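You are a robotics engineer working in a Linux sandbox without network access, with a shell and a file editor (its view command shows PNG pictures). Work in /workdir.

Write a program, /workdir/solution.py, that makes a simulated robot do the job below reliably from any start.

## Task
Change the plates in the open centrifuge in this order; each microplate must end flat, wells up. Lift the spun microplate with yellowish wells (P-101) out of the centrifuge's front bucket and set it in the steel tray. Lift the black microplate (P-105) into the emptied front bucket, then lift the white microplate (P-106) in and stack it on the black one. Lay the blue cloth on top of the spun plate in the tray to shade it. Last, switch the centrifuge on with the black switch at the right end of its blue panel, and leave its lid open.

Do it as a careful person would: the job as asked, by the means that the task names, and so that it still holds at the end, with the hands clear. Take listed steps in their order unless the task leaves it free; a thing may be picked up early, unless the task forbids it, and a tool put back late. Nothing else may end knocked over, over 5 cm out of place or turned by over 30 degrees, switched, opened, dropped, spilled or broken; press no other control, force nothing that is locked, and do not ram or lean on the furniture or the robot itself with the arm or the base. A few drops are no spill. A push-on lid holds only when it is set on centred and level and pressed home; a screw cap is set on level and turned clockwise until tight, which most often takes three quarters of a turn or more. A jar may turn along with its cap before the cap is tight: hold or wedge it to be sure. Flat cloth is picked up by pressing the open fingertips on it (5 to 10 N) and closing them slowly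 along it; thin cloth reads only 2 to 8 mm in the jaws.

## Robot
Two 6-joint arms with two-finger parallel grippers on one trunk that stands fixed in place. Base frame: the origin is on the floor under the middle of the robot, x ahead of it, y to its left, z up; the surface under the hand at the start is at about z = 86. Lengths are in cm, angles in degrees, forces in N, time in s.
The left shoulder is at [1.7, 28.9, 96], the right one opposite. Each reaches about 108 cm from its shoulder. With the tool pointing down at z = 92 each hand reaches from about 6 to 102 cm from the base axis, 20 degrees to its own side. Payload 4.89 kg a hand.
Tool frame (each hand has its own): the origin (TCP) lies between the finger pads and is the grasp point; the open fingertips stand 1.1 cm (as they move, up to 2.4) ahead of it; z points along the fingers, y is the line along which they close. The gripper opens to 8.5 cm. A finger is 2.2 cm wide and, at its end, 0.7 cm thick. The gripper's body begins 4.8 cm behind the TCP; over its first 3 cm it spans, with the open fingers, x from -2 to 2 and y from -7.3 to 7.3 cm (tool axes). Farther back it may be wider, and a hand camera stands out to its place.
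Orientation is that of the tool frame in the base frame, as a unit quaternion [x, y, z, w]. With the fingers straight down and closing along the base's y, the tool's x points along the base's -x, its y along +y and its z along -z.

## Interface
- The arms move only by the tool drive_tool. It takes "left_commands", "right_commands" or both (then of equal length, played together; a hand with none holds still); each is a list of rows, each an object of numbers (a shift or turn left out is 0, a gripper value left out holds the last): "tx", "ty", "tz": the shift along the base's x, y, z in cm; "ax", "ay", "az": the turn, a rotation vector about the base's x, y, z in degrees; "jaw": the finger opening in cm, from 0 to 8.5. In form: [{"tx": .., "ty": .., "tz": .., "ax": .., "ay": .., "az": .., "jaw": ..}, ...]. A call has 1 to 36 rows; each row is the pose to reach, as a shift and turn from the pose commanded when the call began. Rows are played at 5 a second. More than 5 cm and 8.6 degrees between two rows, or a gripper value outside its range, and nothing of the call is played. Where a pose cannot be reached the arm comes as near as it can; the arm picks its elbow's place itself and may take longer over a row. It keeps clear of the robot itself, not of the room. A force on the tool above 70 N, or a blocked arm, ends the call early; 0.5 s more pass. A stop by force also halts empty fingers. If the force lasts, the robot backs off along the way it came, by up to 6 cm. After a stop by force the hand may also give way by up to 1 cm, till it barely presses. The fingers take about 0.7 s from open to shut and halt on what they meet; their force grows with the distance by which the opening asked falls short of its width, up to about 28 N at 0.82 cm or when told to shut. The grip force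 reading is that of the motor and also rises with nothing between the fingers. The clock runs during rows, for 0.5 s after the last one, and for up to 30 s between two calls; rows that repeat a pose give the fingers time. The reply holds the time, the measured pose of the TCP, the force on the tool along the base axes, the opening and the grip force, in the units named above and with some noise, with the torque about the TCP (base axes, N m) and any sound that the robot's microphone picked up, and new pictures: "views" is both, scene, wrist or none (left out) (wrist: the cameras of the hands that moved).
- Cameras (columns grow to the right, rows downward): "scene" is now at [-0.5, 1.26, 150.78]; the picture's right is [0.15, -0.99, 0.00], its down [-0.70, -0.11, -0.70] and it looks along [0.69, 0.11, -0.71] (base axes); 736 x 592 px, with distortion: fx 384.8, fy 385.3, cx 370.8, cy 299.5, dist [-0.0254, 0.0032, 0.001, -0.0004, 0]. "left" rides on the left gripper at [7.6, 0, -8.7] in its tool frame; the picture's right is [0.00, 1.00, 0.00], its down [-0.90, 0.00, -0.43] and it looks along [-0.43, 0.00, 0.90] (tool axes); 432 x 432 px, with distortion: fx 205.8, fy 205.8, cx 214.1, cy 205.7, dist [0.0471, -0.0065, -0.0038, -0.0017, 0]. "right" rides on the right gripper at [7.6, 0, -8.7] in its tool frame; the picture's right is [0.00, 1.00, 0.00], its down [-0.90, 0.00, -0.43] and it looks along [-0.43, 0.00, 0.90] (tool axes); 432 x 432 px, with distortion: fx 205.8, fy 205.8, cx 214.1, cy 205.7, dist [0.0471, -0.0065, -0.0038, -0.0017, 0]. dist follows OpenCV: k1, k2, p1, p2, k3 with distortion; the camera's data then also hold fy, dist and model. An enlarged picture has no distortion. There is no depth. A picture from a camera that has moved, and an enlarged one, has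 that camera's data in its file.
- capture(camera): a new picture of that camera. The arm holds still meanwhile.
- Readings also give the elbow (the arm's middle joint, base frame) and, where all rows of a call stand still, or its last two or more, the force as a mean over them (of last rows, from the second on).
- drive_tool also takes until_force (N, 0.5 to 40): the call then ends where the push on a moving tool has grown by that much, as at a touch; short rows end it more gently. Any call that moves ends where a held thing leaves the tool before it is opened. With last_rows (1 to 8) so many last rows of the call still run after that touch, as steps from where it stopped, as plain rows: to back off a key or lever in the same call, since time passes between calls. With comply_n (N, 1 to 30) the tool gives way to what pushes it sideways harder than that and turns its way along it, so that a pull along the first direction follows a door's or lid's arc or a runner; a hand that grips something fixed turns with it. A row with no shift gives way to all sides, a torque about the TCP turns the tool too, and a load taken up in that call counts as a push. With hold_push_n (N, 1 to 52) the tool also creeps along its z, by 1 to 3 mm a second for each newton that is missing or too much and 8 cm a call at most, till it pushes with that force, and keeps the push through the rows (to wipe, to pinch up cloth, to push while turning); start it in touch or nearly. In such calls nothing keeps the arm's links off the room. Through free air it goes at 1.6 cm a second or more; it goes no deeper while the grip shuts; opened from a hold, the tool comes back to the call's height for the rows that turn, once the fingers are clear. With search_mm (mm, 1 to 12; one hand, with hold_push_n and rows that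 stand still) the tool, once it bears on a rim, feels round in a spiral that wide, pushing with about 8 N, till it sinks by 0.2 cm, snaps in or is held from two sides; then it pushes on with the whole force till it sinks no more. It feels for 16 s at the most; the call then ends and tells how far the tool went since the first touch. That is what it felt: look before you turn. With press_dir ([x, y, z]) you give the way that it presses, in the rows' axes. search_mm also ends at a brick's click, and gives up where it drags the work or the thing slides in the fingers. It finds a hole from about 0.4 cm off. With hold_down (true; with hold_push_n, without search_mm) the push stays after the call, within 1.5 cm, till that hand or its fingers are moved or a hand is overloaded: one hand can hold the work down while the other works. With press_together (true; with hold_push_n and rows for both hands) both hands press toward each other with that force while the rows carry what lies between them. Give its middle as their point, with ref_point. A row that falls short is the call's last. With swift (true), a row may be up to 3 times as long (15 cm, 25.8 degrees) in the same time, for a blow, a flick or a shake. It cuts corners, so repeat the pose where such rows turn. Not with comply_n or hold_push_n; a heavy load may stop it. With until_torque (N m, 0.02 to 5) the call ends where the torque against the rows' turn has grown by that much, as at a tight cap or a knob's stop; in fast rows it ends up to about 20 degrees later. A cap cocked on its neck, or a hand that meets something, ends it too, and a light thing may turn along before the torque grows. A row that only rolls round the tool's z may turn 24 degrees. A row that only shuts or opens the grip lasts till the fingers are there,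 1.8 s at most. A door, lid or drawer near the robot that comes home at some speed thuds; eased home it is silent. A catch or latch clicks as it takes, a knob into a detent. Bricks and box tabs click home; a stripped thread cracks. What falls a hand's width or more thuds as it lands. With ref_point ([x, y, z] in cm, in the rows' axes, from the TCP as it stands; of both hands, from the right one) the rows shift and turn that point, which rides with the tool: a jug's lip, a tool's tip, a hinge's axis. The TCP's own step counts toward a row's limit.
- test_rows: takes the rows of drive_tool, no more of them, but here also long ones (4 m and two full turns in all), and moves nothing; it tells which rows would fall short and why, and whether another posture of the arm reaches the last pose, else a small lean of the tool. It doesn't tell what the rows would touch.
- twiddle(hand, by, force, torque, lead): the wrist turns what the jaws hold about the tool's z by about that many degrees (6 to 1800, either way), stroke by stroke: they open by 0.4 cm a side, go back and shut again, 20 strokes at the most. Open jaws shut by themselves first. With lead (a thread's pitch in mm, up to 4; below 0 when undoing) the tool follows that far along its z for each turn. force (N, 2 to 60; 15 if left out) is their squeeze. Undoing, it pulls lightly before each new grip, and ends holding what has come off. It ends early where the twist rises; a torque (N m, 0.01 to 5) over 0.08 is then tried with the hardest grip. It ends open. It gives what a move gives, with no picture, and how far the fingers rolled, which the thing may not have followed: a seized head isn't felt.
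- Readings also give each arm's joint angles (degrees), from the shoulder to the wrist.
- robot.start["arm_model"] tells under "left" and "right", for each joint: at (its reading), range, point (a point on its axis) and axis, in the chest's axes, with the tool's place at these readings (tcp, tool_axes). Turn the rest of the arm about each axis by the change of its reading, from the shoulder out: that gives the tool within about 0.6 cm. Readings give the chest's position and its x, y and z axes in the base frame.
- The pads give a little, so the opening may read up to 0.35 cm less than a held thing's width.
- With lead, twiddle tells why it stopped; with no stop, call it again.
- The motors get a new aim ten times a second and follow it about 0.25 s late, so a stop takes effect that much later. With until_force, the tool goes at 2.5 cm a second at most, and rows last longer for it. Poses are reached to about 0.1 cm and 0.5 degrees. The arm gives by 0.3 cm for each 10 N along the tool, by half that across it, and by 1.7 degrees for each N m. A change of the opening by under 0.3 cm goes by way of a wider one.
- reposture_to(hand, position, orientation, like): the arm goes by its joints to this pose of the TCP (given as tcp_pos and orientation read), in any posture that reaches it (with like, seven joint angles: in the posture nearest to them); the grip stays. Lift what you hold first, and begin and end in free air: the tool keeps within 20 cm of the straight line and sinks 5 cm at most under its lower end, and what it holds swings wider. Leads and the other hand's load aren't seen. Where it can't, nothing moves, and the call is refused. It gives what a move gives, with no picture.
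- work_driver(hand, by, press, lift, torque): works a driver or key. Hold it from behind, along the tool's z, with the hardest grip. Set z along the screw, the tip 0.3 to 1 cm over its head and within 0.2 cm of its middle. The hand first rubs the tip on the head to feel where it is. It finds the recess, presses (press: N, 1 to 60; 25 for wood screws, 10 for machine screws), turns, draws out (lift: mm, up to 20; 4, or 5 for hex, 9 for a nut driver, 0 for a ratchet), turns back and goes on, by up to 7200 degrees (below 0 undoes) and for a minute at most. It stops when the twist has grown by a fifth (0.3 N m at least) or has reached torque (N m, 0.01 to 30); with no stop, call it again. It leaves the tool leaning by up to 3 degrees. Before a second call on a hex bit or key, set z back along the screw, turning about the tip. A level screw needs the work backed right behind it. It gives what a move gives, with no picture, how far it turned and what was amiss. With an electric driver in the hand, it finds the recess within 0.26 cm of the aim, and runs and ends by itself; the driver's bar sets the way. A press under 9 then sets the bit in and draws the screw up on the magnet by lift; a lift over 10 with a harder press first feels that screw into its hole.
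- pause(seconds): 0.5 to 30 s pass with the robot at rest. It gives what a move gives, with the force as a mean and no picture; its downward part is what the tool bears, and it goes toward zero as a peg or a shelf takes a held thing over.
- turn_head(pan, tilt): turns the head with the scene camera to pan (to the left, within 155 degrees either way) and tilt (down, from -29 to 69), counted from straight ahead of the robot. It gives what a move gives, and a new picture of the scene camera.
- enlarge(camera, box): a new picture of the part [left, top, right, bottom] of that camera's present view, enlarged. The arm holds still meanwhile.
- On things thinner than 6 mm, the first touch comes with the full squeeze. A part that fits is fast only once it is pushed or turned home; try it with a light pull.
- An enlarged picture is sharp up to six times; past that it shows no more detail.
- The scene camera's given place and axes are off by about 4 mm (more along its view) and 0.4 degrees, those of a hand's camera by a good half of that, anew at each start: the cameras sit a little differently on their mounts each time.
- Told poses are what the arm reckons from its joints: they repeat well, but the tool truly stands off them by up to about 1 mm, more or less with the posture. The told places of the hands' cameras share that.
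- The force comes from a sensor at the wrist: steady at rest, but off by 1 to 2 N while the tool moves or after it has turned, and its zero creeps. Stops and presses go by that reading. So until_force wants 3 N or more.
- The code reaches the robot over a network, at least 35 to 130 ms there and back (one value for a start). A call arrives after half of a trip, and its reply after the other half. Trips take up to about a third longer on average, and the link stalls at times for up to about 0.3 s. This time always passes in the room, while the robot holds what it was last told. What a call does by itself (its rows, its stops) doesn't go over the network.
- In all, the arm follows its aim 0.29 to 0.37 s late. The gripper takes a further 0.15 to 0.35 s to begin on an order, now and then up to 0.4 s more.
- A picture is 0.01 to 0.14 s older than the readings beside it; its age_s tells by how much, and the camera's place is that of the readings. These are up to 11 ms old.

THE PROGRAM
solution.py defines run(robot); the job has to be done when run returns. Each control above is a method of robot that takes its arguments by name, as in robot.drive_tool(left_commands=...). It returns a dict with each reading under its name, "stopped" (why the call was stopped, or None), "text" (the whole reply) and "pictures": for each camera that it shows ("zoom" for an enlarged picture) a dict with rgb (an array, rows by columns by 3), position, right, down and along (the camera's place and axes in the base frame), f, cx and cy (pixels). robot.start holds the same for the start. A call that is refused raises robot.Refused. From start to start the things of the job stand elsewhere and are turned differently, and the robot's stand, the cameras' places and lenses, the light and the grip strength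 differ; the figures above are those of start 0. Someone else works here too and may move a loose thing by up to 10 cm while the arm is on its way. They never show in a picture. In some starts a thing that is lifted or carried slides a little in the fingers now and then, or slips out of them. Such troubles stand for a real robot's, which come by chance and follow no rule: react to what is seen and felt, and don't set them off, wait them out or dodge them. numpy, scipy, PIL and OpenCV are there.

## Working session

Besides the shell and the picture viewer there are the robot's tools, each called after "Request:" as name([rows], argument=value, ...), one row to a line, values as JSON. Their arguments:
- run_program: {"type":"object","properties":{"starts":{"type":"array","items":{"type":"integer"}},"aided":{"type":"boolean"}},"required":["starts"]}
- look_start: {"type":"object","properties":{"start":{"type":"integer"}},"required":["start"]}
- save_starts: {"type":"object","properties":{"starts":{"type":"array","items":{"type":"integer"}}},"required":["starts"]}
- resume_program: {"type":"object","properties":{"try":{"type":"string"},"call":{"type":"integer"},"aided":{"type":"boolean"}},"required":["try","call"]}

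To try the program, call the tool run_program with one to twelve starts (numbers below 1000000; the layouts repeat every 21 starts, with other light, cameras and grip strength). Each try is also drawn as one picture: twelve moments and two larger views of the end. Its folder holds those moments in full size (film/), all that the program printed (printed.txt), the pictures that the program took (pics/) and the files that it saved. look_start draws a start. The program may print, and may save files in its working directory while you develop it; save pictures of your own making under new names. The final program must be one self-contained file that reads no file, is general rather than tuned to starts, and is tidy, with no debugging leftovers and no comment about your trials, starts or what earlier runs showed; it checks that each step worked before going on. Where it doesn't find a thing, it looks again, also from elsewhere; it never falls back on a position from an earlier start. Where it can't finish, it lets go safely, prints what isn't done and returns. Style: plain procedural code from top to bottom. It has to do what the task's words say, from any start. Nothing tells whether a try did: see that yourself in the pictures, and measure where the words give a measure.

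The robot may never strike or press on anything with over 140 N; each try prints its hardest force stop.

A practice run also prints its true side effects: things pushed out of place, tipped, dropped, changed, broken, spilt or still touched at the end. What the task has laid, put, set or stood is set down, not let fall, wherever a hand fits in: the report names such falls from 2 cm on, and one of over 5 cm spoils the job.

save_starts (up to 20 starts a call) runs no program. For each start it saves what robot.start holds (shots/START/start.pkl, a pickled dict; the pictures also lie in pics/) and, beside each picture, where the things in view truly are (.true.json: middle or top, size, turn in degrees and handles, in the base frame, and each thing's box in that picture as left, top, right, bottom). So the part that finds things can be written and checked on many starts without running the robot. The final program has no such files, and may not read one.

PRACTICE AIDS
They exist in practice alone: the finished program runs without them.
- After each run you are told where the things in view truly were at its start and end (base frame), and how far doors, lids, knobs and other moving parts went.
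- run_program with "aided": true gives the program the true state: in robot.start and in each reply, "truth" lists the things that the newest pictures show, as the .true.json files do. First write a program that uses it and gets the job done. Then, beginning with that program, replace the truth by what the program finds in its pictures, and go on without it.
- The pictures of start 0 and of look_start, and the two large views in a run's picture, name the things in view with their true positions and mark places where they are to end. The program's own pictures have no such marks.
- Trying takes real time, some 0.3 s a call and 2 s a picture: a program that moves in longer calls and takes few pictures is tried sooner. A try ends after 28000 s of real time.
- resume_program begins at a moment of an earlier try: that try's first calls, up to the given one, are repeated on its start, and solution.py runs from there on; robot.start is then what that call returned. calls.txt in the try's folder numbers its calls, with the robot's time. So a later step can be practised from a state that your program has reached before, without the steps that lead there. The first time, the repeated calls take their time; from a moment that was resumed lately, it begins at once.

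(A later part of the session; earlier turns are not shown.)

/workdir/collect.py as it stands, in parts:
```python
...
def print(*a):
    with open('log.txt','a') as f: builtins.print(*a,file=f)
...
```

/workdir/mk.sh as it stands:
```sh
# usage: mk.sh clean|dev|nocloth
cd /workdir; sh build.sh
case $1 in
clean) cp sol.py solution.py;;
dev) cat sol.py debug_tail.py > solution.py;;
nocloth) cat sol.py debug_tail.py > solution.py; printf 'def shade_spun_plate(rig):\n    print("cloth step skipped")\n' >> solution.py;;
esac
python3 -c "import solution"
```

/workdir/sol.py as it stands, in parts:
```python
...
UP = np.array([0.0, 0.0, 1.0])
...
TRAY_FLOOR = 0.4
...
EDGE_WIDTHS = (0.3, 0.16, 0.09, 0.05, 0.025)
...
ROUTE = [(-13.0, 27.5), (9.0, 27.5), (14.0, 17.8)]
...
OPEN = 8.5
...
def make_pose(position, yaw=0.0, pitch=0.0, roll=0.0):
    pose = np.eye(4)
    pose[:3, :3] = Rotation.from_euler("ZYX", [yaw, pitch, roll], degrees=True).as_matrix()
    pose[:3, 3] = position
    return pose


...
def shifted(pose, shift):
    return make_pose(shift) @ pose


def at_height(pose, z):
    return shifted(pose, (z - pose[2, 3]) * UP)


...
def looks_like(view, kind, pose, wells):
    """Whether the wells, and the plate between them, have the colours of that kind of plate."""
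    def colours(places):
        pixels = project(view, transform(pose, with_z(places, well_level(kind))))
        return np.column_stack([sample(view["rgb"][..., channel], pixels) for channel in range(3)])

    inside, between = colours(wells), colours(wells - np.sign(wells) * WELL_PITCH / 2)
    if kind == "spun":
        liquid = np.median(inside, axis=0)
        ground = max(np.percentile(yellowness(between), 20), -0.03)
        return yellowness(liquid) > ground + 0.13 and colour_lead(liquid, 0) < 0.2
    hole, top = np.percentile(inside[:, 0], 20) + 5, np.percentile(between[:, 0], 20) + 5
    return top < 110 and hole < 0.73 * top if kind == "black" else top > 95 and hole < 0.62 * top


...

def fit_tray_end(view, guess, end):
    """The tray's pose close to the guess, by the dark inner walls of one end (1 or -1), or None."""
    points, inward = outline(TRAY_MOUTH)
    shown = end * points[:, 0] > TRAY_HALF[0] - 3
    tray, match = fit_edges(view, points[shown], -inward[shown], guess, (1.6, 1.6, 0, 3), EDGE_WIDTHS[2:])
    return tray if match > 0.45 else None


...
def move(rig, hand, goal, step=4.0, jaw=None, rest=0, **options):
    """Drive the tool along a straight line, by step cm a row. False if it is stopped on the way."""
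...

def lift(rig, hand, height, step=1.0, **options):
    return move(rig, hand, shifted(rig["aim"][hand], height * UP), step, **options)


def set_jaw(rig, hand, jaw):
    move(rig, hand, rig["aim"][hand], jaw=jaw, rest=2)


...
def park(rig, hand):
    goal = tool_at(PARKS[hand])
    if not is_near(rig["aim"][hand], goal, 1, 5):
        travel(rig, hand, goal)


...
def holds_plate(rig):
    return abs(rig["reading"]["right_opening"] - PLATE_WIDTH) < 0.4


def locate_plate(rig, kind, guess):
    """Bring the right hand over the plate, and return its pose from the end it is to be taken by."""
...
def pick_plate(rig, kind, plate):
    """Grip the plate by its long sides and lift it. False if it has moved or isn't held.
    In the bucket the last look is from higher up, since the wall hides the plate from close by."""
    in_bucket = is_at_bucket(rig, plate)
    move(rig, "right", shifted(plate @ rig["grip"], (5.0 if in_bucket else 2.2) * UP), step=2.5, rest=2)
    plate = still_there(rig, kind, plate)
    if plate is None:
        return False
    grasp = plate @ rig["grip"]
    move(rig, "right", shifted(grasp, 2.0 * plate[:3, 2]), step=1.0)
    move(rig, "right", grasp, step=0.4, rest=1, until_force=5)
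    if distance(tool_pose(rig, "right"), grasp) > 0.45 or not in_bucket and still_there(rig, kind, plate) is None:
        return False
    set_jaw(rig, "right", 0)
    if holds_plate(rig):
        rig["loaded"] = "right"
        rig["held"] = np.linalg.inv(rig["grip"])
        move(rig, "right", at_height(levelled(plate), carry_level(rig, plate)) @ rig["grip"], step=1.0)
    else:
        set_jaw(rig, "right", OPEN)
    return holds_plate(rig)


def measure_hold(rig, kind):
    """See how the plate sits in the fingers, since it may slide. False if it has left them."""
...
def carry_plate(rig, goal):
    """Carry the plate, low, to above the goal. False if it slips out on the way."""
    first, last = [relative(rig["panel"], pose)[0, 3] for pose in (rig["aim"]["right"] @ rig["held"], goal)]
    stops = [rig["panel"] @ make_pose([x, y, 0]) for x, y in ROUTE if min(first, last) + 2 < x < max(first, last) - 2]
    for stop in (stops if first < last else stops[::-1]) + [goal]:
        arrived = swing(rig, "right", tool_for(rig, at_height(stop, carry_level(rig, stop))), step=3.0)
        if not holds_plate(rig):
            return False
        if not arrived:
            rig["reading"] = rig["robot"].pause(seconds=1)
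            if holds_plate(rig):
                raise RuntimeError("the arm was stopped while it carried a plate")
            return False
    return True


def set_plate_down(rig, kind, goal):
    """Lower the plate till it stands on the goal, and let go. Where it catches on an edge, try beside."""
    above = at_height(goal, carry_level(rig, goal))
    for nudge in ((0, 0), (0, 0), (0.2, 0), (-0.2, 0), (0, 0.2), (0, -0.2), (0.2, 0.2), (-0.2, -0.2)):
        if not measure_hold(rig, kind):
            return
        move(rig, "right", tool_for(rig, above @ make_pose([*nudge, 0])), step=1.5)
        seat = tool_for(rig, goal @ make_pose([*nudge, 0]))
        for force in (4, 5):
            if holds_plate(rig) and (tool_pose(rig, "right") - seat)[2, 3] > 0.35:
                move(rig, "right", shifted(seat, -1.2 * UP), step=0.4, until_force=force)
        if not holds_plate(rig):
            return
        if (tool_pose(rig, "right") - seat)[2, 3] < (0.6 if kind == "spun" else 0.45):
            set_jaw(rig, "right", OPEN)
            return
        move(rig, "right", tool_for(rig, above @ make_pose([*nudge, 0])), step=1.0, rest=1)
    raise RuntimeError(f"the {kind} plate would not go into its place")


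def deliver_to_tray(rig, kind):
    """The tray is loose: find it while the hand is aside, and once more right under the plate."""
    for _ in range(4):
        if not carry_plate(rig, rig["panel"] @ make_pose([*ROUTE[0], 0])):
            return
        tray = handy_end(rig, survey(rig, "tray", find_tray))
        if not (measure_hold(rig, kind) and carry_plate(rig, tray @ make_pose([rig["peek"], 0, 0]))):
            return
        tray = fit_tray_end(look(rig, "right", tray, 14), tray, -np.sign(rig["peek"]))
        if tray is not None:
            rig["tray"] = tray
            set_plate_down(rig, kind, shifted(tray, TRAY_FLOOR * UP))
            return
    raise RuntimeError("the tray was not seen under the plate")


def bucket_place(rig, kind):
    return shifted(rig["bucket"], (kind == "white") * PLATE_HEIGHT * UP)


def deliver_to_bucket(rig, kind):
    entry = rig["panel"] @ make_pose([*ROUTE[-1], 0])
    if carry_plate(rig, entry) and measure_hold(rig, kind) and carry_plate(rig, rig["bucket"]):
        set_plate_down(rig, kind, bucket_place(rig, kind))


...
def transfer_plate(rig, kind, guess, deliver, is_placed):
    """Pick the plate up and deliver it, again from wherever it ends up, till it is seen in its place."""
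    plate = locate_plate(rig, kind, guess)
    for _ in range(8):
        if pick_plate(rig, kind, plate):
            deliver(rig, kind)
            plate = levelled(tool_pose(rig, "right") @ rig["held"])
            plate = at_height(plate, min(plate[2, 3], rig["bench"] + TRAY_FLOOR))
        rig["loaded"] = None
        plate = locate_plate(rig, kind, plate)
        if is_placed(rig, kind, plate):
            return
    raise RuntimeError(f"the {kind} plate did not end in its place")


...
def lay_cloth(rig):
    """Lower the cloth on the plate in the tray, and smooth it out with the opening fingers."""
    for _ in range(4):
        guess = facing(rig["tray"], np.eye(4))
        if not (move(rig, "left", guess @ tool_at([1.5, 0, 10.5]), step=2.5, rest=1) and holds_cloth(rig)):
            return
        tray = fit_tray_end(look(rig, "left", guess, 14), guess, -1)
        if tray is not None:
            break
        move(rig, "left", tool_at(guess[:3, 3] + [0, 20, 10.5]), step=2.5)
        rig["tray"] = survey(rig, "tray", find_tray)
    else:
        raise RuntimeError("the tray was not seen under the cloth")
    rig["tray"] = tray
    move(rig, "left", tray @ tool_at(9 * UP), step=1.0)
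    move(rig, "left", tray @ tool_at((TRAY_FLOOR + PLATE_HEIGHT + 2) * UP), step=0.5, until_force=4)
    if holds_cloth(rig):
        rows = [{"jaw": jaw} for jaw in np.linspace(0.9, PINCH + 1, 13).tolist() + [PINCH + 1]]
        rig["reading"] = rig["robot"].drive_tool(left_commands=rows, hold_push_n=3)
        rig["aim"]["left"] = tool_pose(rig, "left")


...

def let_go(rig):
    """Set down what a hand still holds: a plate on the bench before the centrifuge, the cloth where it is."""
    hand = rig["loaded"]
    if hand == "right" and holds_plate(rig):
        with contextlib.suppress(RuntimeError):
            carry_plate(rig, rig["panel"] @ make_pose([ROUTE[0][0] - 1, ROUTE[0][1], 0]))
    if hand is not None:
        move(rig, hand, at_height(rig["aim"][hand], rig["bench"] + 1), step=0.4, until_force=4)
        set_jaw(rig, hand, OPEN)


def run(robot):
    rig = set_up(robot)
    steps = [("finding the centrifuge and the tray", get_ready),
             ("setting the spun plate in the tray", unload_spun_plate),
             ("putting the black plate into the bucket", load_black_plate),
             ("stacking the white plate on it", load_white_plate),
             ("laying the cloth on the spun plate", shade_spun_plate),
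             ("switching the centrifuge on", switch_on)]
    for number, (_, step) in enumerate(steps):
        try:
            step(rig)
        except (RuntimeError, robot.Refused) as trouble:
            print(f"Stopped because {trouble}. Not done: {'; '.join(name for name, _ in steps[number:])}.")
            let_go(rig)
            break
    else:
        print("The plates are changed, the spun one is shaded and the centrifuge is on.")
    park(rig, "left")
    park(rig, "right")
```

```bash
cd /workdir && python3 - <<'E'
import re
def sub(f,a,b):
    s=open(f).read(); assert s.count(a)==1,(f,a,s.count(a)); open(f,'w').write(s.replace(a,b))
sub('src/c_plate.py','''    hole, top = np.percentile(inside[:, 0], 20) + 5, np.percentile(between[:, 0], 20) + 5
    return top < 110 and hole < 0.73 * top if kind == "black" else top > 95 and hole < 0.62 * top
''','''    darkening = (np.percentile(inside[:, 0], 20) + 5) / (np.percentile(between[:, 0], 20) + 5)
    if kind == "black":
        return np.median(between[:, 0]) < 130 and darkening < 0.73
    return np.median(between[:, 0]) > 108 and darkening < 0.62
''')
sub('src/d_edges.py','''def fit_tray_end(view, guess, end):
    """The tray's pose close to the guess, by the dark inner walls of one end (1 or -1), or None."""''','''def fit_tray_end(view, guess, end, slack=0.0):
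    """The tray's pose close to the guess, by the dark inner walls of one end (1 or -1), or None.
    The slack allows for an error in the camera's height."""''')
sub('src/d_edges.py','''(1.6, 1.6, 0, 3), EDGE_WIDTHS[2:])
    return tray if match > 0.45 else None''','''(1.6, 1.6, slack, 3), EDGE_WIDTHS[2:])
    return at_height(tray, guess[2, 3]) if match > 0.45 else None''')
sub('src/f_move.py','''def lift(rig, hand, height, step=1.0, **options):
    return move(rig, hand, shifted(rig["aim"][hand], height * UP), step, **options)


''','')
g='src/g_job.py'
sub(g,'''guess, 14), guess, -1)''','''guess, 14), guess, -1, slack=0.8)''')
sub(g,'''    """Lower the plate till it stands on the goal, and let go. Where it catches on an edge, try beside."""''','''    """Lower the plate till it stands on the goal, and let go. Where it catches on an edge, try beside.
    False if it slips out first."""''')
sub(g,'''        if not measure_hold(rig, kind):
            return
''','''        if not measure_hold(rig, kind):
            return False
''')
sub(g,'''        if not holds_plate(rig):
            return
        if (tool_pose''','''        if not holds_plate(rig):
            return False
        if (tool_pose''')
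sub(g,'''            set_jaw(rig, "right", OPEN)
            return
''','''            set_jaw(rig, "right", OPEN)
            return True
''')
sub(g,'''make_pose([*ROUTE[0], 0])):
            return
''','''make_pose([*ROUTE[0], 0])):
            return False
''')
sub(g,'''make_pose([rig["peek"], 0, 0]))):
            return
''','''make_pose([rig["peek"], 0, 0]))):
            return False
''')
sub(g,'''            set_plate_down(rig, kind, shifted(tray, TRAY_FLOOR * UP))
            return
''','''            return set_plate_down(rig, kind, shifted(tray, TRAY_FLOOR * UP))
''')
sub(g,'''    if carry_plate(rig, entry) and measure_hold(rig, kind) and carry_plate(rig, rig["bucket"]):
        set_plate_down(rig, kind, bucket_place(rig, kind))
''','''    return (carry_plate(rig, entry) and measure_hold(rig, kind) and carry_plate(rig, rig["bucket"])
            and set_plate_down(rig, kind, bucket_place(rig, kind)))
''')
sub(g,'''    """Pick the plate up and deliver it, again from wherever it ends up, till it is seen in its place."""
    plate = locate_plate(rig, kind, guess)
    for _ in range(8):
        if pick_plate(rig, kind, plate):
            deliver(rig, kind)
''','''    """Pick the plate up and deliver it, again from wherever it ends up, till it has been set down
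    and is seen in its place."""
    plate = locate_plate(rig, kind, guess)
    for _ in range(8):
        delivered = False
        if pick_plate(rig, kind, plate):
            delivered = deliver(rig, kind)
''')
sub(g,'''        if is_placed(rig, kind, plate):''','''        if delivered and is_placed(rig, kind, plate):''')
sub(g,'''            let_go(rig)
            break
    else:
        print("The plates are changed, the spun one is shaded and the centrifuge is on.")
    park(rig, "left")
    park(rig, "right")''','''            break
    else:
        print("The plates are changed, the spun one is shaded and the centrifuge is on.")
    with contextlib.suppress(robot.Refused):
        let_go(rig)
        park(rig, "left")
        park(rig, "right")''')
E
sh mk.sh dev; python3 -m pyflakes sol.py 2>&1 | head; for c in $(grep -oE "^[A-Z_]+" src/a_head.py); do n=$(grep -cw $c sol.py); [ $n -lt 2 ] && echo unused $c; done; for c in $(grep -oE "^def [a-z_]+" sol.py | cut -c5-); do n=$(grep -cw $c sol.py); [ $n -lt 2 ] && echo unused $c; done
```

```text
python3.13: No module named pyflakes
unused L
unused BUCKET_HALF
```

Request:
run_program(starts=[53,54,55,56,57,58,59,60,61,62,63,65])

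```text
start 53: the program ran to its end; ended at 198 s after 127 calls; force stops 0; side effects: none; picture: runs/012_start53/film.png
truly, at the start (base frame, cm): clear microplate middle [102.5, -20.0, 81.9], turned 0.0 degrees; small steel tray middle [40.4, -0.2, 86.7], turned 124.0 degrees; black microplate middle [47.5, -18.7, 86.7], turned 102.0 degrees; centrifuge bucket B top [102.7, -20.0, 81.2], turned -90.0 degrees; white microplate middle [54.2, -36.3, 86.7], turned -2.0 degrees; blue cleaning cloth middle [37.9, 16.1, 86.3], its own corners [[32.6, 21.6, 86.1], [32.4, 21.1, 86.3], [32.6, 21.0, 86.5], [33.0, 21.5, 86.6]], 28% lying open; centrifuge power switch middle [71.5, -42.5, 86.6], turned to -18.0 degrees (shut -18.0, open 18.0); clear microplate middle [57.9, 4.0, 86.7], turned -88.0 degrees; lid release lever middle [72.1, -2.2, 86.6], turned to 18.0 degrees (shut -18.0, open 18.0); reader power switch middle [82.0, 36.4, 111.3], turned to 18.0 degrees (shut -18.0, open 18.0); blue tube cap middle [40.0, 46.0, 97.1], turned -90.0 degrees; reader filter dial middle [81.6, 44.5, 110.8], turned to 0.0 degrees (shut -60.0, open 60.0); sample tube middle [40.0, 46.0, 91.7], turned -90.0 degrees
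truly, at the end (base frame, cm): clear microplate middle [40.5, -0.1, 87.1], turned 34.0 degrees; small steel tray middle [40.4, -0.2, 86.7], turned 124.0 degrees; black microplate middle [102.6, -20.0, 81.9], turned 180.0 degrees; centrifuge bucket B top [102.7, -20.0, 81.2], turned -90.0 degrees; white microplate middle [102.6, -20.0, 83.4], turned 0.0 degrees; blue cleaning cloth middle [40.0, 0.1, 88.3], its own corners [[32.6, 2.2, 87.5], [32.8, 1.4, 88.0], [33.1, 1.4, 88.2], [33.2, 1.9, 88.3]], 26% lying open; centrifuge power switch middle [72.1, -42.5, 86.6], turned to 18.0 degrees (shut -18.0, open 18.0); blue tube cap middle [40.0, 46.0, 97.1], turned -90.0 degrees; sample tube middle [40.0, 46.0, 91.7], turned -90.0 degrees; clear plate lid middle [55.5, -64.0, 86.5], turned -87.0 degrees; white reagent trough middle [37.0, -88.0, 88.0], turned -86.0 degrees; shaker speed dial middle [59.6, -89.6, 92.5], turned to -0.0 degrees (shut -60.0, open 60.0)
truly, parts that move: centrifuge power switch turns from -18 (shut) to 18 (open) degrees: -18 at the start, -18 to 18 on the way, 18 at the end; lid release lever turns from -18 (shut) to 18 (open) degrees: 18 at the start, 18 to 18 on the way, 18 at the end; reader power switch turns from -18 (shut) to 18 (open) degrees: 18 at the start, 18 to 18 on the way, 18 at the end; reader filter dial turns from -60 (shut) to 60 (open) degrees: 0 at the start, 0 to 0 on the way, 0 at the end; shaker speed dial turns from -60 (shut) to 60 (open) degrees: -0 at the start, -0 to -0 on the way, -0 at the end; centrifuge stop key slides from 0 (shut) to 3 (open) mm: -0 at the start, -0 to -0 on the way, -0 at the end; centrifuge start key slides from 0 (shut) to 3 (open) mm: -0 at the start, -0 to -0 on the way, -0 at the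 end; rotor turn key slides from 0 (shut) to 3 (open) mm: -0 at the start, -0 to -0 on the way, -0 at the end
The plates are changed, the spun one is shaded and the centrifuge is on.

start 54: the program ran to its end; ended at 227 s after 145 calls; force stops 0; side effects: none; picture: runs/012_start54/film.png
truly, at the start (base frame, cm): clear microplate middle [102.5, -25.0, 81.9], turned 0.0 degrees; small steel tray middle [38.0, -5.0, 86.7], turned -90.0 degrees; black microplate middle [46.2, -23.5, 86.7], turned -124.0 degrees; centrifuge bucket B top [102.7, -25.0, 81.2], turned -90.0 degrees; white microplate middle [53.2, -40.2, 86.7], turned 0.0 degrees; blue cleaning cloth middle [37.9, 11.1, 86.3], its own corners [[32.6, 16.6, 86.1], [32.4, 16.1, 86.3], [32.6, 16.0, 86.5], [33.0, 16.5, 86.6]], 28% lying open; centrifuge power switch middle [71.5, -47.5, 86.6], turned to -18.0 degrees (shut -18.0, open 18.0); clear microplate middle [56.5, 1.0, 86.7], turned -88.0 degrees; centrifuge start key middle [72.4, -38.5, 85.8], slid to -0.0 (shut 0.0, open 0.3); rotor turn key middle [72.4, -34.0, 85.8], slid to -0.0 (shut 0.0, open 0.3); centrifuge stop key middle [72.4, -42.8, 85.8], slid to -0.0 (shut 0.0, open 0.3); hatch key middle [72.4, -30.0, 85.8], slid to -0.0 (shut 0.0, open 0.3); centrifuge speed dial middle [71.4, -24.2, 86.9], turned to 0.0 degrees (shut -60.0, open 60.0); lid release lever middle [72.1, -7.2, 86.6], turned to 18.0 degrees (shut -18.0, open 18.0); clear plate lid middle [55.5, -69.0, 86.5], turned -87.0 degrees; blue tube cap middle [40.0, 41.0, 97.1], turned -90.0 degrees
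truly, at the end (base frame, cm): clear microplate middle [38.1, -5.0, 87.1], turned 0.0 degrees; small steel tray middle [38.0, -5.0, 86.7], turned -90.0 degrees; black microplate middle [102.6, -24.9, 81.9], turned -180.0 degrees; centrifuge bucket B top [102.7, -25.0, 81.2], turned -90.0 degrees; white microplate middle [102.6, -24.9, 83.4], turned 1.0 degrees; blue cleaning cloth middle [37.7, -4.8, 88.2], its own corners [[32.9, 1.1, 87.6], [32.7, 0.4, 88.1], [32.8, 0.4, 88.3], [33.3, 0.9, 88.4]], 26% lying open; centrifuge power switch middle [72.1, -47.5, 86.6], turned to 18.0 degrees (shut -18.0, open 18.0); blue tube cap middle [40.0, 41.0, 97.1], turned -90.0 degrees; sample tube middle [40.0, 41.0, 91.7], turned -90.0 degrees; clear plate lid middle [55.5, -69.0, 86.5], turned -87.0 degrees; centrifuge stop key middle [72.4, -42.8, 85.8], slid to -0.0 (shut 0.0, open 0.3); centrifuge start key middle [72.4, -38.5, 85.8], slid to -0.0 (shut 0.0, open 0.3)
truly, parts that move: centrifuge power switch turns from -18 (shut) to 18 (open) degrees: -18 at the start, -18 to 18 on the way, 18 at the end; centrifuge start key slides from 0 (shut) to 3 (open) mm: -0 at the start, -0 to -0 on the way, -0 at the end; rotor turn key slides from 0 (shut) to 3 (open) mm: -0 at the start, -0 to -0 on the way, -0 at the end; centrifuge stop key slides from 0 (shut) to 3 (open) mm: -0 at the start, -0 to -0 on the way, -0 at the end; hatch key slides from 0 (shut) to 3 (open) mm: -0 at the start, -0 to -0 on the way, -0 at the end; centrifuge speed dial turns from -60 (shut) to 60 (open) degrees: 0 at the start, 0 to 0 on the way, 0 at the end; lid release lever turns from -18 (shut) to 18 (open) degrees: 18 at the start, 18 to 18 on the way, 18 at the end; lid lock bolt slides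 from 0 (shut) to 24 (open) mm: -0 at the start, -0 to -0 on the way, -0 at the end
The plates are changed, the spun one is shaded and the centrifuge is on.

start 55: the program ran to its end; ended at 212 s after 133 calls; force stops 0; side effects: none; picture: runs/012_start55/film.png
truly, at the start (base frame, cm): clear microplate middle [102.5, -20.0, 81.9], turned 0.0 degrees; small steel tray middle [39.1, -4.0, 86.7], turned 161.0 degrees; black microplate middle [45.2, -18.9, 86.7], turned 0.0 degrees; centrifuge bucket B top [102.7, -20.0, 81.2], turned -90.0 degrees; white microplate middle [51.7, -41.1, 86.7], turned -92.0 degrees; blue cleaning cloth middle [37.9, 16.1, 86.3], its own corners [[32.6, 21.6, 86.1], [32.4, 21.1, 86.3], [32.6, 21.0, 86.5], [33.0, 21.5, 86.6]], 28% lying open; centrifuge power switch middle [71.5, -42.5, 86.6], turned to -18.0 degrees (shut -18.0, open 18.0); centrifuge stop key middle [72.4, -37.8, 85.8], slid to -0.0 (shut 0.0, open 0.3); centrifuge start key middle [72.4, -33.5, 85.8], slid to -0.0 (shut 0.0, open 0.3); rotor turn key middle [72.4, -29.0, 85.8], slid to -0.0 (shut 0.0, open 0.3); clear plate lid middle [55.5, -64.0, 86.5], turned -87.0 degrees; hatch key middle [72.4, -25.0, 85.8], slid to -0.0 (shut 0.0, open 0.3); centrifuge speed dial middle [71.4, -19.2, 86.9], turned to 0.0 degrees (shut -60.0, open 60.0); clear microplate middle [56.5, 2.6, 86.7], turned -88.0 degrees
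truly, at the end (base frame, cm): clear microplate middle [39.1, -3.9, 87.1], turned 71.0 degrees; small steel tray middle [39.1, -4.0, 86.7], turned 161.0 degrees; black microplate middle [102.7, -20.0, 81.9], turned 0.0 degrees; centrifuge bucket B top [102.7, -20.0, 81.2], turned -90.0 degrees; white microplate middle [102.6, -20.1, 83.4], turned 0.0 degrees; blue cleaning cloth middle [38.1, -3.9, 88.4], its own corners [[33.5, -7.8, 88.0], [33.6, -7.4, 86.7], [31.7, -6.8, 87.3], [31.3, -6.2, 87.8]], 25% lying open; centrifuge power switch middle [72.1, -42.5, 86.6], turned to 18.0 degrees (shut -18.0, open 18.0); blue tube cap middle [40.0, 46.0, 97.1], turned -90.0 degrees; sample tube middle [40.0, 46.0, 91.7], turned -90.0 degrees; clear plate lid middle [55.5, -64.0, 86.5], turned -87.0 degrees; white reagent trough middle [37.0, -88.0, 88.0], turned -86.0 degrees; shaker speed dial middle [59.6, -89.6, 92.5], turned to -0.0 degrees (shut -60.0, open 60.0)
truly, parts that move: centrifuge power switch turns from -18 (shut) to 18 (open) degrees: -18 at the start, -18 to 18 on the way, 18 at the end; centrifuge stop key slides from 0 (shut) to 3 (open) mm: -0 at the start, -0 to -0 on the way, -0 at the end; centrifuge start key slides from 0 (shut) to 3 (open) mm: -0 at the start, -0 to -0 on the way, -0 at the end; rotor turn key slides from 0 (shut) to 3 (open) mm: -0 at the start, -0 to -0 on the way, -0 at the end; hatch key slides from 0 (shut) to 3 (open) mm: -0 at the start, -0 to -0 on the way, -0 at the end; centrifuge speed dial turns from -60 (shut) to 60 (open) degrees: 0 at the start, 0 to 0 on the way, 0 at the end; lid lock bolt slides from 0 (shut) to 24 (open) mm: -0 at the start, -0 to -0 on the way, -0 at the end; lid release lever turns from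 -18 (shut) to 18 (open) degrees: 18 at the start, 18 to 18 on the way, 18 at the end
The plates are changed, the spun one is shaded and the centrifuge is on.

start 56: the program ran to its end; ended at 191 s after 119 calls; force stops 0; side effects: none; picture: runs/012_start56/film.png
truly, at the start (base frame, cm): clear microplate middle [102.5, -20.0, 81.9], turned 0.0 degrees; small steel tray middle [39.0, -2.7, 86.7], turned 79.0 degrees; black microplate middle [45.4, -18.6, 86.7], turned -63.0 degrees; centrifuge bucket B top [102.7, -20.0, 81.2], turned -90.0 degrees; white microplate middle [49.9, -43.3, 86.7], turned -102.0 degrees; blue cleaning cloth middle [37.9, 16.1, 86.3], its own corners [[32.6, 21.6, 86.1], [32.4, 21.1, 86.3], [32.6, 21.0, 86.5], [33.0, 21.5, 86.6]], 28% lying open; centrifuge power switch middle [71.5, -42.5, 86.6], turned to -18.0 degrees (shut -18.0, open 18.0); centrifuge stop key middle [72.4, -37.8, 85.8], slid to -0.0 (shut 0.0, open 0.3); centrifuge start key middle [72.4, -33.5, 85.8], slid to -0.0 (shut 0.0, open 0.3); rotor turn key middle [72.4, -29.0, 85.8], slid to -0.0 (shut 0.0, open 0.3); clear microplate middle [55.2, 4.0, 86.7], turned -88.0 degrees; hatch key middle [72.4, -25.0, 85.8], slid to -0.0 (shut 0.0, open 0.3); centrifuge speed dial middle [71.4, -19.2, 86.9], turned to 0.0 degrees (shut -60.0, open 60.0); clear plate lid middle [55.5, -64.0, 86.5], turned -87.0 degrees; blue tube cap middle [40.0, 46.0, 97.1], turned -90.0 degrees; lid release lever middle [72.1, -2.2, 86.6], turned to 18.0 degrees (shut -18.0, open 18.0)
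truly, at the end (base frame, cm): clear microplate middle [39.1, -2.7, 87.1], turned -10.0 degrees; small steel tray middle [39.0, -2.7, 86.7], turned 79.0 degrees; black microplate middle [102.7, -20.0, 81.9], turned 0.0 degrees; centrifuge bucket B top [102.7, -20.0, 81.2], turned -90.0 degrees; white microplate middle [102.7, -20.0, 83.4], turned 0.0 degrees; blue cleaning cloth middle [39.1, -2.3, 88.2], its own corners [[35.0, 4.1, 87.7], [34.8, 3.6, 88.1], [35.1, 3.5, 88.3], [35.6, 4.0, 88.4]], 26% lying open; centrifuge power switch middle [72.1, -42.5, 86.6], turned to 18.0 degrees (shut -18.0, open 18.0); blue tube cap middle [40.0, 46.0, 97.1], turned -90.0 degrees; sample tube middle [40.0, 46.0, 91.7], turned -90.0 degrees; clear plate lid middle [55.5, -64.0, 86.5], turned -87.0 degrees; white reagent trough middle [37.0, -88.0, 88.0], turned -86.0 degrees; shaker speed dial middle [59.6, -89.6, 92.5], turned to -0.0 degrees (shut -60.0, open 60.0)
truly, parts that move: centrifuge power switch turns from -18 (shut) to 18 (open) degrees: -18 at the start, -18 to 18 on the way, 18 at the end; centrifuge stop key slides from 0 (shut) to 3 (open) mm: -0 at the start, -0 to -0 on the way, -0 at the end; centrifuge start key slides from 0 (shut) to 3 (open) mm: -0 at the start, -0 to -0 on the way, -0 at the end; rotor turn key slides from 0 (shut) to 3 (open) mm: -0 at the start, -0 to -0 on the way, -0 at the end; hatch key slides from 0 (shut) to 3 (open) mm: -0 at the start, -0 to -0 on the way, -0 at the end; centrifuge speed dial turns from -60 (shut) to 60 (open) degrees: 0 at the start, 0 to 0 on the way, 0 at the end; lid release lever turns from -18 (shut) to 18 (open) degrees: 18 at the start, 18 to 18 on the way, 18 at the end; lid lock bolt slides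 from 0 (shut) to 24 (open) mm: -0 at the start, -0 to -0 on the way, -0 at the end
The plates are changed, the spun one is shaded and the centrifuge is on.

start 57: the program ran to its end; ended at 188 s after 119 calls; force stops 0; side effects: none; picture: runs/012_start57/film.png
truly, at the start (base frame, cm): clear microplate middle [102.5, -20.0, 81.9], turned 0.0 degrees; small steel tray middle [40.9, -2.2, 86.7], turned 21.0 degrees; black microplate middle [45.2, -19.3, 86.7], turned 0.0 degrees; centrifuge bucket B top [102.7, -20.0, 81.2], turned -90.0 degrees; white microplate middle [54.5, -36.1, 86.7], turned 110.0 degrees; blue cleaning cloth middle [37.9, 16.1, 86.3], its own corners [[32.6, 21.6, 86.1], [32.4, 21.1, 86.3], [32.6, 21.0, 86.5], [33.0, 21.5, 86.6]], 28% lying open; centrifuge power switch middle [71.5, -42.5, 86.6], turned to -18.0 degrees (shut -18.0, open 18.0); clear microplate middle [56.5, 2.2, 86.7], turned -88.0 degrees; centrifuge stop key middle [72.4, -37.8, 85.8], slid to -0.0 (shut 0.0, open 0.3); centrifuge start key middle [72.4, -33.5, 85.8], slid to -0.0 (shut 0.0, open 0.3); rotor turn key middle [72.4, -29.0, 85.8], slid to -0.0 (shut 0.0, open 0.3); hatch key middle [72.4, -25.0, 85.8], slid to -0.0 (shut 0.0, open 0.3); clear plate lid middle [55.5, -64.0, 86.5], turned -87.0 degrees; centrifuge speed dial middle [71.4, -19.2, 86.9], turned to 0.0 degrees (shut -60.0, open 60.0); lid release lever middle [72.1, -2.2, 86.6], turned to 18.0 degrees (shut -18.0, open 18.0); blue tube cap middle [40.0, 46.0, 97.1], turned -90.0 degrees
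truly, at the end (base frame, cm): clear microplate middle [40.9, -2.1, 87.1], turned 111.0 degrees; small steel tray middle [40.9, -2.2, 86.7], turned 21.0 degrees; black microplate middle [102.6, -20.0, 81.9], turned 0.0 degrees; centrifuge bucket B top [102.7, -20.0, 81.2], turned -90.0 degrees; white microplate middle [102.5, -20.0, 83.4], turned -180.0 degrees; blue cleaning cloth middle [41.6, -2.1, 88.2], its own corners [[45.3, 4.5, 87.4], [44.6, 4.6, 87.9], [44.6, 4.4, 88.1], [45.3, 4.1, 88.2]], 26% lying open; centrifuge power switch middle [72.1, -42.5, 86.6], turned to 18.0 degrees (shut -18.0, open 18.0); blue tube cap middle [40.0, 46.0, 97.1], turned -90.0 degrees; sample tube middle [40.0, 46.0, 91.7], turned -90.0 degrees; clear plate lid middle [55.5, -64.0, 86.5], turned -87.0 degrees; white reagent trough middle [37.0, -88.0, 88.0], turned -86.0 degrees; shaker speed dial middle [59.6, -89.6, 92.5], turned to -0.0 degrees (shut -60.0, open 60.0)
truly, parts that move: centrifuge power switch turns from -18 (shut) to 18 (open) degrees: -18 at the start, -18 to 18 on the way, 18 at the end; centrifuge stop key slides from 0 (shut) to 3 (open) mm: -0 at the start, -0 to -0 on the way, -0 at the end; centrifuge start key slides from 0 (shut) to 3 (open) mm: -0 at the start, -0 to -0 on the way, -0 at the end; rotor turn key slides from 0 (shut) to 3 (open) mm: -0 at the start, -0 to -0 on the way, -0 at the end; hatch key slides from 0 (shut) to 3 (open) mm: -0 at the start, -0 to -0 on the way, -0 at the end; centrifuge speed dial turns from -60 (shut) to 60 (open) degrees: 0 at the start, 0 to 0 on the way, 0 at the end; lid release lever turns from -18 (shut) to 18 (open) degrees: 18 at the start, 18 to 18 on the way, 18 at the end; lid lock bolt slides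 from 0 (shut) to 24 (open) mm: -0 at the start, -0 to -0 on the way, -0 at the end
The plates are changed, the spun one is shaded and the centrifuge is on.

start 58: the program ran to its end; ended at 200 s after 119 calls; force stops 0; side effects: none; picture: runs/012_start58/film.png
truly, at the start (base frame, cm): clear microplate middle [102.5, -20.0, 81.9], turned 0.0 degrees; small steel tray middle [40.0, -3.6, 86.7], turned -79.0 degrees; black microplate middle [44.2, -22.3, 86.7], turned -76.0 degrees; centrifuge bucket B top [102.7, -20.0, 81.2], turned -90.0 degrees; white microplate middle [53.5, -40.0, 86.7], turned 20.0 degrees; blue cleaning cloth middle [37.9, 16.1, 86.3], its own corners [[32.6, 21.6, 86.1], [32.4, 21.1, 86.3], [32.6, 21.0, 86.5], [33.0, 21.5, 86.6]], 28% lying open; centrifuge power switch middle [71.5, -42.5, 86.6], turned to -18.0 degrees (shut -18.0, open 18.0); clear microplate middle [54.7, 4.0, 86.7], turned -88.0 degrees; centrifuge stop key middle [72.4, -37.8, 85.8], slid to -0.0 (shut 0.0, open 0.3); centrifuge start key middle [72.4, -33.5, 85.8], slid to -0.0 (shut 0.0, open 0.3); clear plate lid middle [55.5, -64.0, 86.5], turned -87.0 degrees; rotor turn key middle [72.4, -29.0, 85.8], slid to -0.0 (shut 0.0, open 0.3); hatch key middle [72.4, -25.0, 85.8], slid to -0.0 (shut 0.0, open 0.3); lid release lever middle [72.1, -2.2, 86.6], turned to 18.0 degrees (shut -18.0, open 18.0); centrifuge speed dial middle [71.4, -19.2, 86.9], turned to 0.0 degrees (shut -60.0, open 60.0)
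truly, at the end (base frame, cm): clear microplate middle [40.0, -3.6, 87.1], turned 11.0 degrees; small steel tray middle [40.0, -3.6, 86.7], turned -79.0 degrees; black microplate middle [102.6, -20.0, 81.9], turned 0.0 degrees; centrifuge bucket B top [102.7, -20.0, 81.2], turned -90.0 degrees; white microplate middle [102.7, -20.0, 83.4], turned 0.0 degrees; blue cleaning cloth middle [39.8, -3.6, 88.2], its own corners [[33.7, 1.0, 87.9], [33.7, 0.4, 88.2], [34.0, 0.4, 88.3], [34.2, 0.9, 88.5]], 26% lying open; centrifuge power switch middle [72.1, -42.5, 86.6], turned to 18.0 degrees (shut -18.0, open 18.0); sample tube middle [40.0, 46.0, 91.7], turned -90.0 degrees; clear plate lid middle [55.5, -64.0, 86.5], turned -87.0 degrees; white reagent trough middle [37.0, -88.0, 88.0], turned -86.0 degrees; shaker speed dial middle [59.6, -89.6, 92.5], turned to -0.0 degrees (shut -60.0, open 60.0)
truly, parts that move: centrifuge power switch turns from -18 (shut) to 18 (open) degrees: -18 at the start, -18 to 18 on the way, 18 at the end; centrifuge stop key slides from 0 (shut) to 3 (open) mm: -0 at the start, -0 to -0 on the way, -0 at the end; centrifuge start key slides from 0 (shut) to 3 (open) mm: -0 at the start, -0 to -0 on the way, -0 at the end; rotor turn key slides from 0 (shut) to 3 (open) mm: -0 at the start, -0 to -0 on the way, -0 at the end; hatch key slides from 0 (shut) to 3 (open) mm: -0 at the start, -0 to -0 on the way, -0 at the end; lid release lever turns from -18 (shut) to 18 (open) degrees: 18 at the start, 18 to 18 on the way, 18 at the end; centrifuge speed dial turns from -60 (shut) to 60 (open) degrees: 0 at the start, 0 to 0 on the way, 0 at the end; lid lock bolt slides from 0 (shut) to 24 (open) mm: -0 at the start, -0 to -0 on the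 way, -0 at the end
The plates are changed, the spun one is shaded and the centrifuge is on.

start 59: the program ran to its end; ended at 191 s after 119 calls; force stops 0; side effects: none; picture: runs/012_start59/film.png
truly, at the start (base frame, cm): clear microplate middle [102.5, -20.0, 81.9], turned 0.0 degrees; small steel tray middle [40.6, -2.7, 86.7], turned 39.0 degrees; black microplate middle [45.2, -19.4, 86.7], turned 0.0 degrees; centrifuge bucket B top [102.7, -20.0, 81.2], turned -90.0 degrees; white microplate middle [53.8, -37.4, 86.7], turned 132.0 degrees; blue cleaning cloth middle [37.9, 16.1, 86.3], its own corners [[32.6, 21.6, 86.1], [32.4, 21.1, 86.3], [32.6, 21.0, 86.5], [33.0, 21.5, 86.6]], 28% lying open; centrifuge power switch middle [71.5, -42.5, 86.6], turned to -18.0 degrees (shut -18.0, open 18.0); clear microplate middle [56.5, 2.1, 86.7], turned -88.0 degrees; rotor turn key middle [72.4, -29.0, 85.8], slid to -0.0 (shut 0.0, open 0.3); centrifuge start key middle [72.4, -33.5, 85.8], slid to -0.0 (shut 0.0, open 0.3); centrifuge speed dial middle [71.4, -19.2, 86.9], turned to 0.0 degrees (shut -60.0, open 60.0); hatch key middle [72.4, -25.0, 85.8], slid to -0.0 (shut 0.0, open 0.3); centrifuge stop key middle [72.4, -37.8, 85.8], slid to -0.0 (shut 0.0, open 0.3); blue tube cap middle [40.0, 46.0, 97.1], turned -90.0 degrees; lid release lever middle [72.1, -2.2, 86.6], turned to 18.0 degrees (shut -18.0, open 18.0); clear plate lid middle [55.5, -64.0, 86.5], turned -87.0 degrees
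truly, at the end (base frame, cm): clear microplate middle [40.8, -2.8, 87.1], turned -51.0 degrees; small steel tray middle [40.6, -2.7, 86.7], turned 39.0 degrees; black microplate middle [102.8, -20.0, 81.9], turned 0.0 degrees; centrifuge bucket B top [102.7, -20.0, 81.2], turned -90.0 degrees; white microplate middle [102.7, -20.0, 83.4], turned 180.0 degrees; blue cleaning cloth middle [40.6, -2.5, 88.3], its own corners [[42.1, 4.9, 87.8], [41.6, 4.7, 88.0], [41.6, 4.5, 88.2], [42.3, 4.4, 88.3]], 26% lying open; centrifuge power switch middle [72.1, -42.5, 86.6], turned to 18.0 degrees (shut -18.0, open 18.0); sample tube middle [40.0, 46.0, 91.7], turned -90.0 degrees; clear plate lid middle [55.5, -64.0, 86.5], turned -87.0 degrees; white reagent trough middle [37.0, -88.0, 88.0], turned -86.0 degrees; shaker speed dial middle [59.6, -89.6, 92.5], turned to -0.0 degrees (shut -60.0, open 60.0)
truly, parts that move: centrifuge power switch turns from -18 (shut) to 18 (open) degrees: -18 at the start, -18 to 18 on the way, 18 at the end; rotor turn key slides from 0 (shut) to 3 (open) mm: -0 at the start, -0 to -0 on the way, -0 at the end; centrifuge start key slides from 0 (shut) to 3 (open) mm: -0 at the start, -0 to -0 on the way, -0 at the end; centrifuge speed dial turns from -60 (shut) to 60 (open) degrees: 0 at the start, 0 to 0 on the way, 0 at the end; hatch key slides from 0 (shut) to 3 (open) mm: -0 at the start, -0 to -0 on the way, -0 at the end; centrifuge stop key slides from 0 (shut) to 3 (open) mm: -0 at the start, -0 to -0 on the way, -0 at the end; lid release lever turns from -18 (shut) to 18 (open) degrees: 18 at the start, 18 to 18 on the way, 18 at the end; lid lock bolt slides from 0 (shut) to 24 (open) mm: -0 at the start, -0 to -0 on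 the way, -0 at the end
The plates are changed, the spun one is shaded and the centrifuge is on.

start 60: the program ran to its end; ended at 188 s after 119 calls; force stops 0; side effects: none; picture: runs/012_start60/film.png
truly, at the start (base frame, cm): clear microplate middle [102.5, -20.0, 81.9], turned 0.0 degrees; small steel tray middle [37.8, 0.6, 86.7], turned 100.0 degrees; black microplate middle [44.8, -19.1, 86.7], turned 139.0 degrees; centrifuge bucket B top [102.7, -20.0, 81.2], turned -90.0 degrees; white microplate middle [53.4, -38.2, 86.7], turned 6.0 degrees; blue cleaning cloth middle [37.9, 16.1, 86.3], its own corners [[32.6, 21.6, 86.1], [32.4, 21.1, 86.3], [32.6, 21.0, 86.5], [33.0, 21.5, 86.6]], 28% lying open; centrifuge power switch middle [71.5, -42.5, 86.6], turned to -18.0 degrees (shut -18.0, open 18.0); clear microplate middle [58.0, 4.0, 86.7], turned -88.0 degrees; lid release lever middle [72.1, -2.2, 86.6], turned to 18.0 degrees (shut -18.0, open 18.0); clear plate lid middle [55.5, -64.0, 86.5], turned -87.0 degrees; centrifuge stop key middle [72.4, -37.8, 85.8], slid to -0.0 (shut 0.0, open 0.3); centrifuge start key middle [72.4, -33.5, 85.8], slid to -0.0 (shut 0.0, open 0.3); centrifuge speed dial middle [71.4, -19.2, 86.9], turned to 0.0 degrees (shut -60.0, open 60.0); rotor turn key middle [72.4, -29.0, 85.8], slid to -0.0 (shut 0.0, open 0.3); hatch key middle [72.4, -25.0, 85.8], slid to -0.0 (shut 0.0, open 0.3)
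truly, at the end (base frame, cm): clear microplate middle [37.8, 0.6, 87.1], turned 10.0 degrees; small steel tray middle [37.8, 0.6, 86.7], turned 100.0 degrees; black microplate middle [102.7, -20.0, 81.9], turned -180.0 degrees; centrifuge bucket B top [102.7, -20.0, 81.2], turned -90.0 degrees; white microplate middle [102.6, -20.0, 83.4], turned 0.0 degrees; blue cleaning cloth middle [37.8, 0.9, 88.2], its own corners [[32.0, 5.7, 87.6], [31.8, 5.0, 88.1], [32.0, 5.0, 88.3], [32.4, 5.6, 88.4]], 26% lying open; centrifuge power switch middle [72.1, -42.5, 86.6], turned to 18.0 degrees (shut -18.0, open 18.0); blue tube cap middle [40.0, 46.0, 97.1], turned -90.0 degrees; sample tube middle [40.0, 46.0, 91.7], turned -90.0 degrees; clear plate lid middle [55.5, -64.0, 86.5], turned -87.0 degrees; white reagent trough middle [37.0, -88.0, 88.0], turned -86.0 degrees; shaker speed dial middle [59.6, -89.6, 92.5], turned to -0.0 degrees (shut -60.0, open 60.0)
truly, parts that move: centrifuge power switch turns from -18 (shut) to 18 (open) degrees: -18 at the start, -18 to 18 on the way, 18 at the end; lid release lever turns from -18 (shut) to 18 (open) degrees: 18 at the start, 18 to 18 on the way, 18 at the end; centrifuge stop key slides from 0 (shut) to 3 (open) mm: -0 at the start, -0 to -0 on the way, -0 at the end; centrifuge start key slides from 0 (shut) to 3 (open) mm: -0 at the start, -0 to -0 on the way, -0 at the end; centrifuge speed dial turns from -60 (shut) to 60 (open) degrees: 0 at the start, 0 to 0 on the way, 0 at the end; rotor turn key slides from 0 (shut) to 3 (open) mm: -0 at the start, -0 to -0 on the way, -0 at the end; hatch key slides from 0 (shut) to 3 (open) mm: -0 at the start, -0 to -0 on the way, -0 at the end; lid lock bolt slides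 from 0 (shut) to 24 (open) mm: -0 at the start, -0 to -0 on the way, -0 at the end
The plates are changed, the spun one is shaded and the centrifuge is on.

start 61: the program ran to its end; ended at 202 s after 119 calls; force stops 0; side effects: none; picture: runs/012_start61/film.png
truly, at the start (base frame, cm): clear microplate middle [102.5, -20.0, 81.9], turned 0.0 degrees; small steel tray middle [40.0, 1.7, 86.7], turned -88.0 degrees; black microplate middle [47.3, -16.1, 86.7], turned -176.0 degrees; centrifuge bucket B top [102.7, -20.0, 81.2], turned -90.0 degrees; white microplate middle [50.5, -36.2, 86.7], turned 170.0 degrees; blue cleaning cloth middle [37.9, 16.1, 86.3], its own corners [[32.6, 21.6, 86.1], [32.4, 21.1, 86.3], [32.6, 21.0, 86.5], [33.0, 21.5, 86.6]], 28% lying open; centrifuge power switch middle [71.5, -42.5, 86.6], turned to -18.0 degrees (shut -18.0, open 18.0); clear microplate middle [54.9, 4.0, 86.7], turned -88.0 degrees; blue tube cap middle [40.0, 46.0, 97.1], turned -90.0 degrees; lid release lever middle [72.1, -2.2, 86.6], turned to 18.0 degrees (shut -18.0, open 18.0); rotor turn key middle [72.4, -29.0, 85.8], slid to -0.0 (shut 0.0, open 0.3); centrifuge speed dial middle [71.4, -19.2, 86.9], turned to 0.0 degrees (shut -60.0, open 60.0); centrifuge start key middle [72.4, -33.5, 85.8], slid to -0.0 (shut 0.0, open 0.3); hatch key middle [72.4, -25.0, 85.8], slid to -0.0 (shut 0.0, open 0.3); centrifuge stop key middle [72.4, -37.8, 85.8], slid to -0.0 (shut 0.0, open 0.3); reader power switch middle [82.0, 36.4, 111.3], turned to 18.0 degrees (shut -18.0, open 18.0)
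truly, at the end (base frame, cm): clear microplate middle [40.1, 1.7, 87.1], turned 2.0 degrees; small steel tray middle [40.0, 1.7, 86.7], turned -88.0 degrees; black microplate middle [102.6, -20.0, 81.9], turned 180.0 degrees; centrifuge bucket B top [102.7, -20.0, 81.2], turned -90.0 degrees; white microplate middle [102.6, -20.0, 83.4], turned -180.0 degrees; blue cleaning cloth middle [39.8, 1.7, 88.2], its own corners [[34.8, 7.4, 87.9], [34.6, 6.7, 88.1], [34.8, 6.6, 88.3], [35.2, 7.1, 88.5]], 26% lying open; centrifuge power switch middle [72.1, -42.5, 86.6], turned to 18.0 degrees (shut -18.0, open 18.0); sample tube middle [40.0, 46.0, 91.7], turned -90.0 degrees; clear plate lid middle [55.5, -64.0, 86.5], turned -87.0 degrees; white reagent trough middle [37.0, -88.0, 88.0], turned -86.0 degrees; shaker speed dial middle [59.6, -89.6, 92.5], turned to -0.0 degrees (shut -60.0, open 60.0)
truly, parts that move: centrifuge power switch turns from -18 (shut) to 18 (open) degrees: -18 at the start, -18 to 18 on the way, 18 at the end; lid release lever turns from -18 (shut) to 18 (open) degrees: 18 at the start, 18 to 18 on the way, 18 at the end; rotor turn key slides from 0 (shut) to 3 (open) mm: -0 at the start, -0 to -0 on the way, -0 at the end; centrifuge speed dial turns from -60 (shut) to 60 (open) degrees: 0 at the start, 0 to 0 on the way, 0 at the end; centrifuge start key slides from 0 (shut) to 3 (open) mm: -0 at the start, -0 to -0 on the way, -0 at the end; hatch key slides from 0 (shut) to 3 (open) mm: -0 at the start, -0 to -0 on the way, -0 at the end; centrifuge stop key slides from 0 (shut) to 3 (open) mm: -0 at the start, -0 to -0 on the way, -0 at the end; reader power switch turns from -18 (shut) to 18 (open) degrees: 18 at the start, 18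 to 18 on the way, 18 at the end
The plates are changed, the spun one is shaded and the centrifuge is on.

start 62: the program ran to its end; ended at 187 s after 119 calls; force stops 0; side effects: none; picture: runs/012_start62/film.png
truly, at the start (base frame, cm): clear microplate middle [102.5, -25.0, 81.9], turned 0.0 degrees; small steel tray middle [37.0, -6.3, 86.7], turned -57.0 degrees; black microplate middle [44.1, -25.4, 86.7], turned 50.0 degrees; white microplate middle [51.5, -47.0, 86.7], turned 0.0 degrees; blue cleaning cloth middle [37.9, 11.1, 86.3], its own corners [[32.6, 16.6, 86.1], [32.4, 16.1, 86.3], [32.6, 16.0, 86.5], [33.0, 16.5, 86.6]], 28% lying open; centrifuge power switch middle [71.5, -47.5, 86.6], turned to -18.0 degrees (shut -18.0, open 18.0); clear plate lid middle [55.5, -69.0, 86.5], turned -87.0 degrees; clear microplate middle [55.0, -1.0, 86.7], turned -88.0 degrees; centrifuge stop key middle [72.4, -42.8, 85.8], slid to -0.0 (shut 0.0, open 0.3); centrifuge start key middle [72.4, -38.5, 85.8], slid to -0.0 (shut 0.0, open 0.3); rotor turn key middle [72.4, -34.0, 85.8], slid to -0.0 (shut 0.0, open 0.3); hatch key middle [72.4, -30.0, 85.8], slid to -0.0 (shut 0.0, open 0.3)
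truly, at the end (base frame, cm): clear microplate middle [37.0, -6.3, 87.1], turned 33.0 degrees; small steel tray middle [37.0, -6.3, 86.7], turned -57.0 degrees; black microplate middle [102.6, -25.0, 81.9], turned 0.0 degrees; centrifuge bucket B top [102.7, -25.0, 81.2], turned -90.0 degrees; white microplate middle [102.7, -25.0, 83.4], turned 0.0 degrees; blue cleaning cloth middle [36.8, -5.9, 88.2], its own corners [[29.6, -4.0, 87.5], [29.6, -4.7, 88.1], [29.8, -4.6, 88.2], [29.8, -3.8, 88.4]], 26% lying open; centrifuge power switch middle [72.1, -47.5, 86.6], turned to 18.0 degrees (shut -18.0, open 18.0); blue tube cap middle [40.0, 41.0, 97.1], turned -90.0 degrees; sample tube middle [40.0, 41.0, 91.7], turned -90.0 degrees; clear plate lid middle [55.5, -69.0, 86.5], turned -87.0 degrees; orange tube rack middle [40.0, 68.0, 88.7], turned -90.0 degrees; centrifuge stop key middle [72.4, -42.8, 85.8], slid to -0.0 (shut 0.0, open 0.3); centrifuge start key middle [72.4, -38.5, 85.8], slid to -0.0 (shut 0.0, open 0.3)
truly, parts that move: centrifuge power switch turns from -18 (shut) to 18 (open) degrees: -18 at the start, -18 to 18 on the way, 18 at the end; centrifuge stop key slides from 0 (shut) to 3 (open) mm: -0 at the start, -0 to -0 on the way, -0 at the end; centrifuge start key slides from 0 (shut) to 3 (open) mm: -0 at the start, -0 to -0 on the way, -0 at the end; rotor turn key slides from 0 (shut) to 3 (open) mm: -0 at the start, -0 to -0 on the way, -0 at the end; hatch key slides from 0 (shut) to 3 (open) mm: -0 at the start, -0 to -0 on the way, -0 at the end; centrifuge speed dial turns from -60 (shut) to 60 (open) degrees: 0 at the start, 0 to 0 on the way, 0 at the end; lid lock bolt slides from 0 (shut) to 24 (open) mm: -0 at the start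, -0 to -0 on the way, -0 at the end; lid release lever turns from -18 (shut) to 18 (open) degrees: 18 at the start, 18 to 18 on the way, 18 at the end
The plates are changed, the spun one is shaded and the centrifuge is on.

start 63: the program ran to its end; ended at 210 s after 124 calls; force stops 0; side effects: none; picture: runs/012_start63/film.png
truly, at the start (base frame, cm): clear microplate middle [107.5, -15.0, 81.9], turned 0.0 degrees; small steel tray middle [44.7, 2.5, 86.7], turned 97.0 degrees; black microplate middle [50.3, -15.3, 86.7], turned -14.0 degrees; centrifuge bucket B top [107.7, -15.0, 81.2], turned -90.0 degrees; white microplate middle [57.0, -33.1, 86.7], turned 111.0 degrees; blue cleaning cloth middle [42.9, 21.1, 86.3], its own corners [[37.6, 26.6, 86.1], [37.4, 26.1, 86.3], [37.6, 26.0, 86.5], [38.0, 26.5, 86.6]], 28% lying open; centrifuge power switch middle [76.5, -37.5, 86.6], turned to -18.0 degrees (shut -18.0, open 18.0); centrifuge start key middle [77.4, -28.5, 85.8], slid to -0.0 (shut 0.0, open 0.3); centrifuge stop key middle [77.4, -32.8, 85.8], slid to -0.0 (shut 0.0, open 0.3); rotor turn key middle [77.4, -24.0, 85.8], slid to -0.0 (shut 0.0, open 0.3); clear microplate middle [60.1, 9.0, 86.7], turned -88.0 degrees; hatch key middle [77.4, -20.0, 85.8], slid to -0.0 (shut 0.0, open 0.3); centrifuge speed dial middle [76.4, -14.2, 86.9], turned to 0.0 degrees (shut -60.0, open 60.0); clear plate lid middle [60.5, -59.0, 86.5], turned -87.0 degrees
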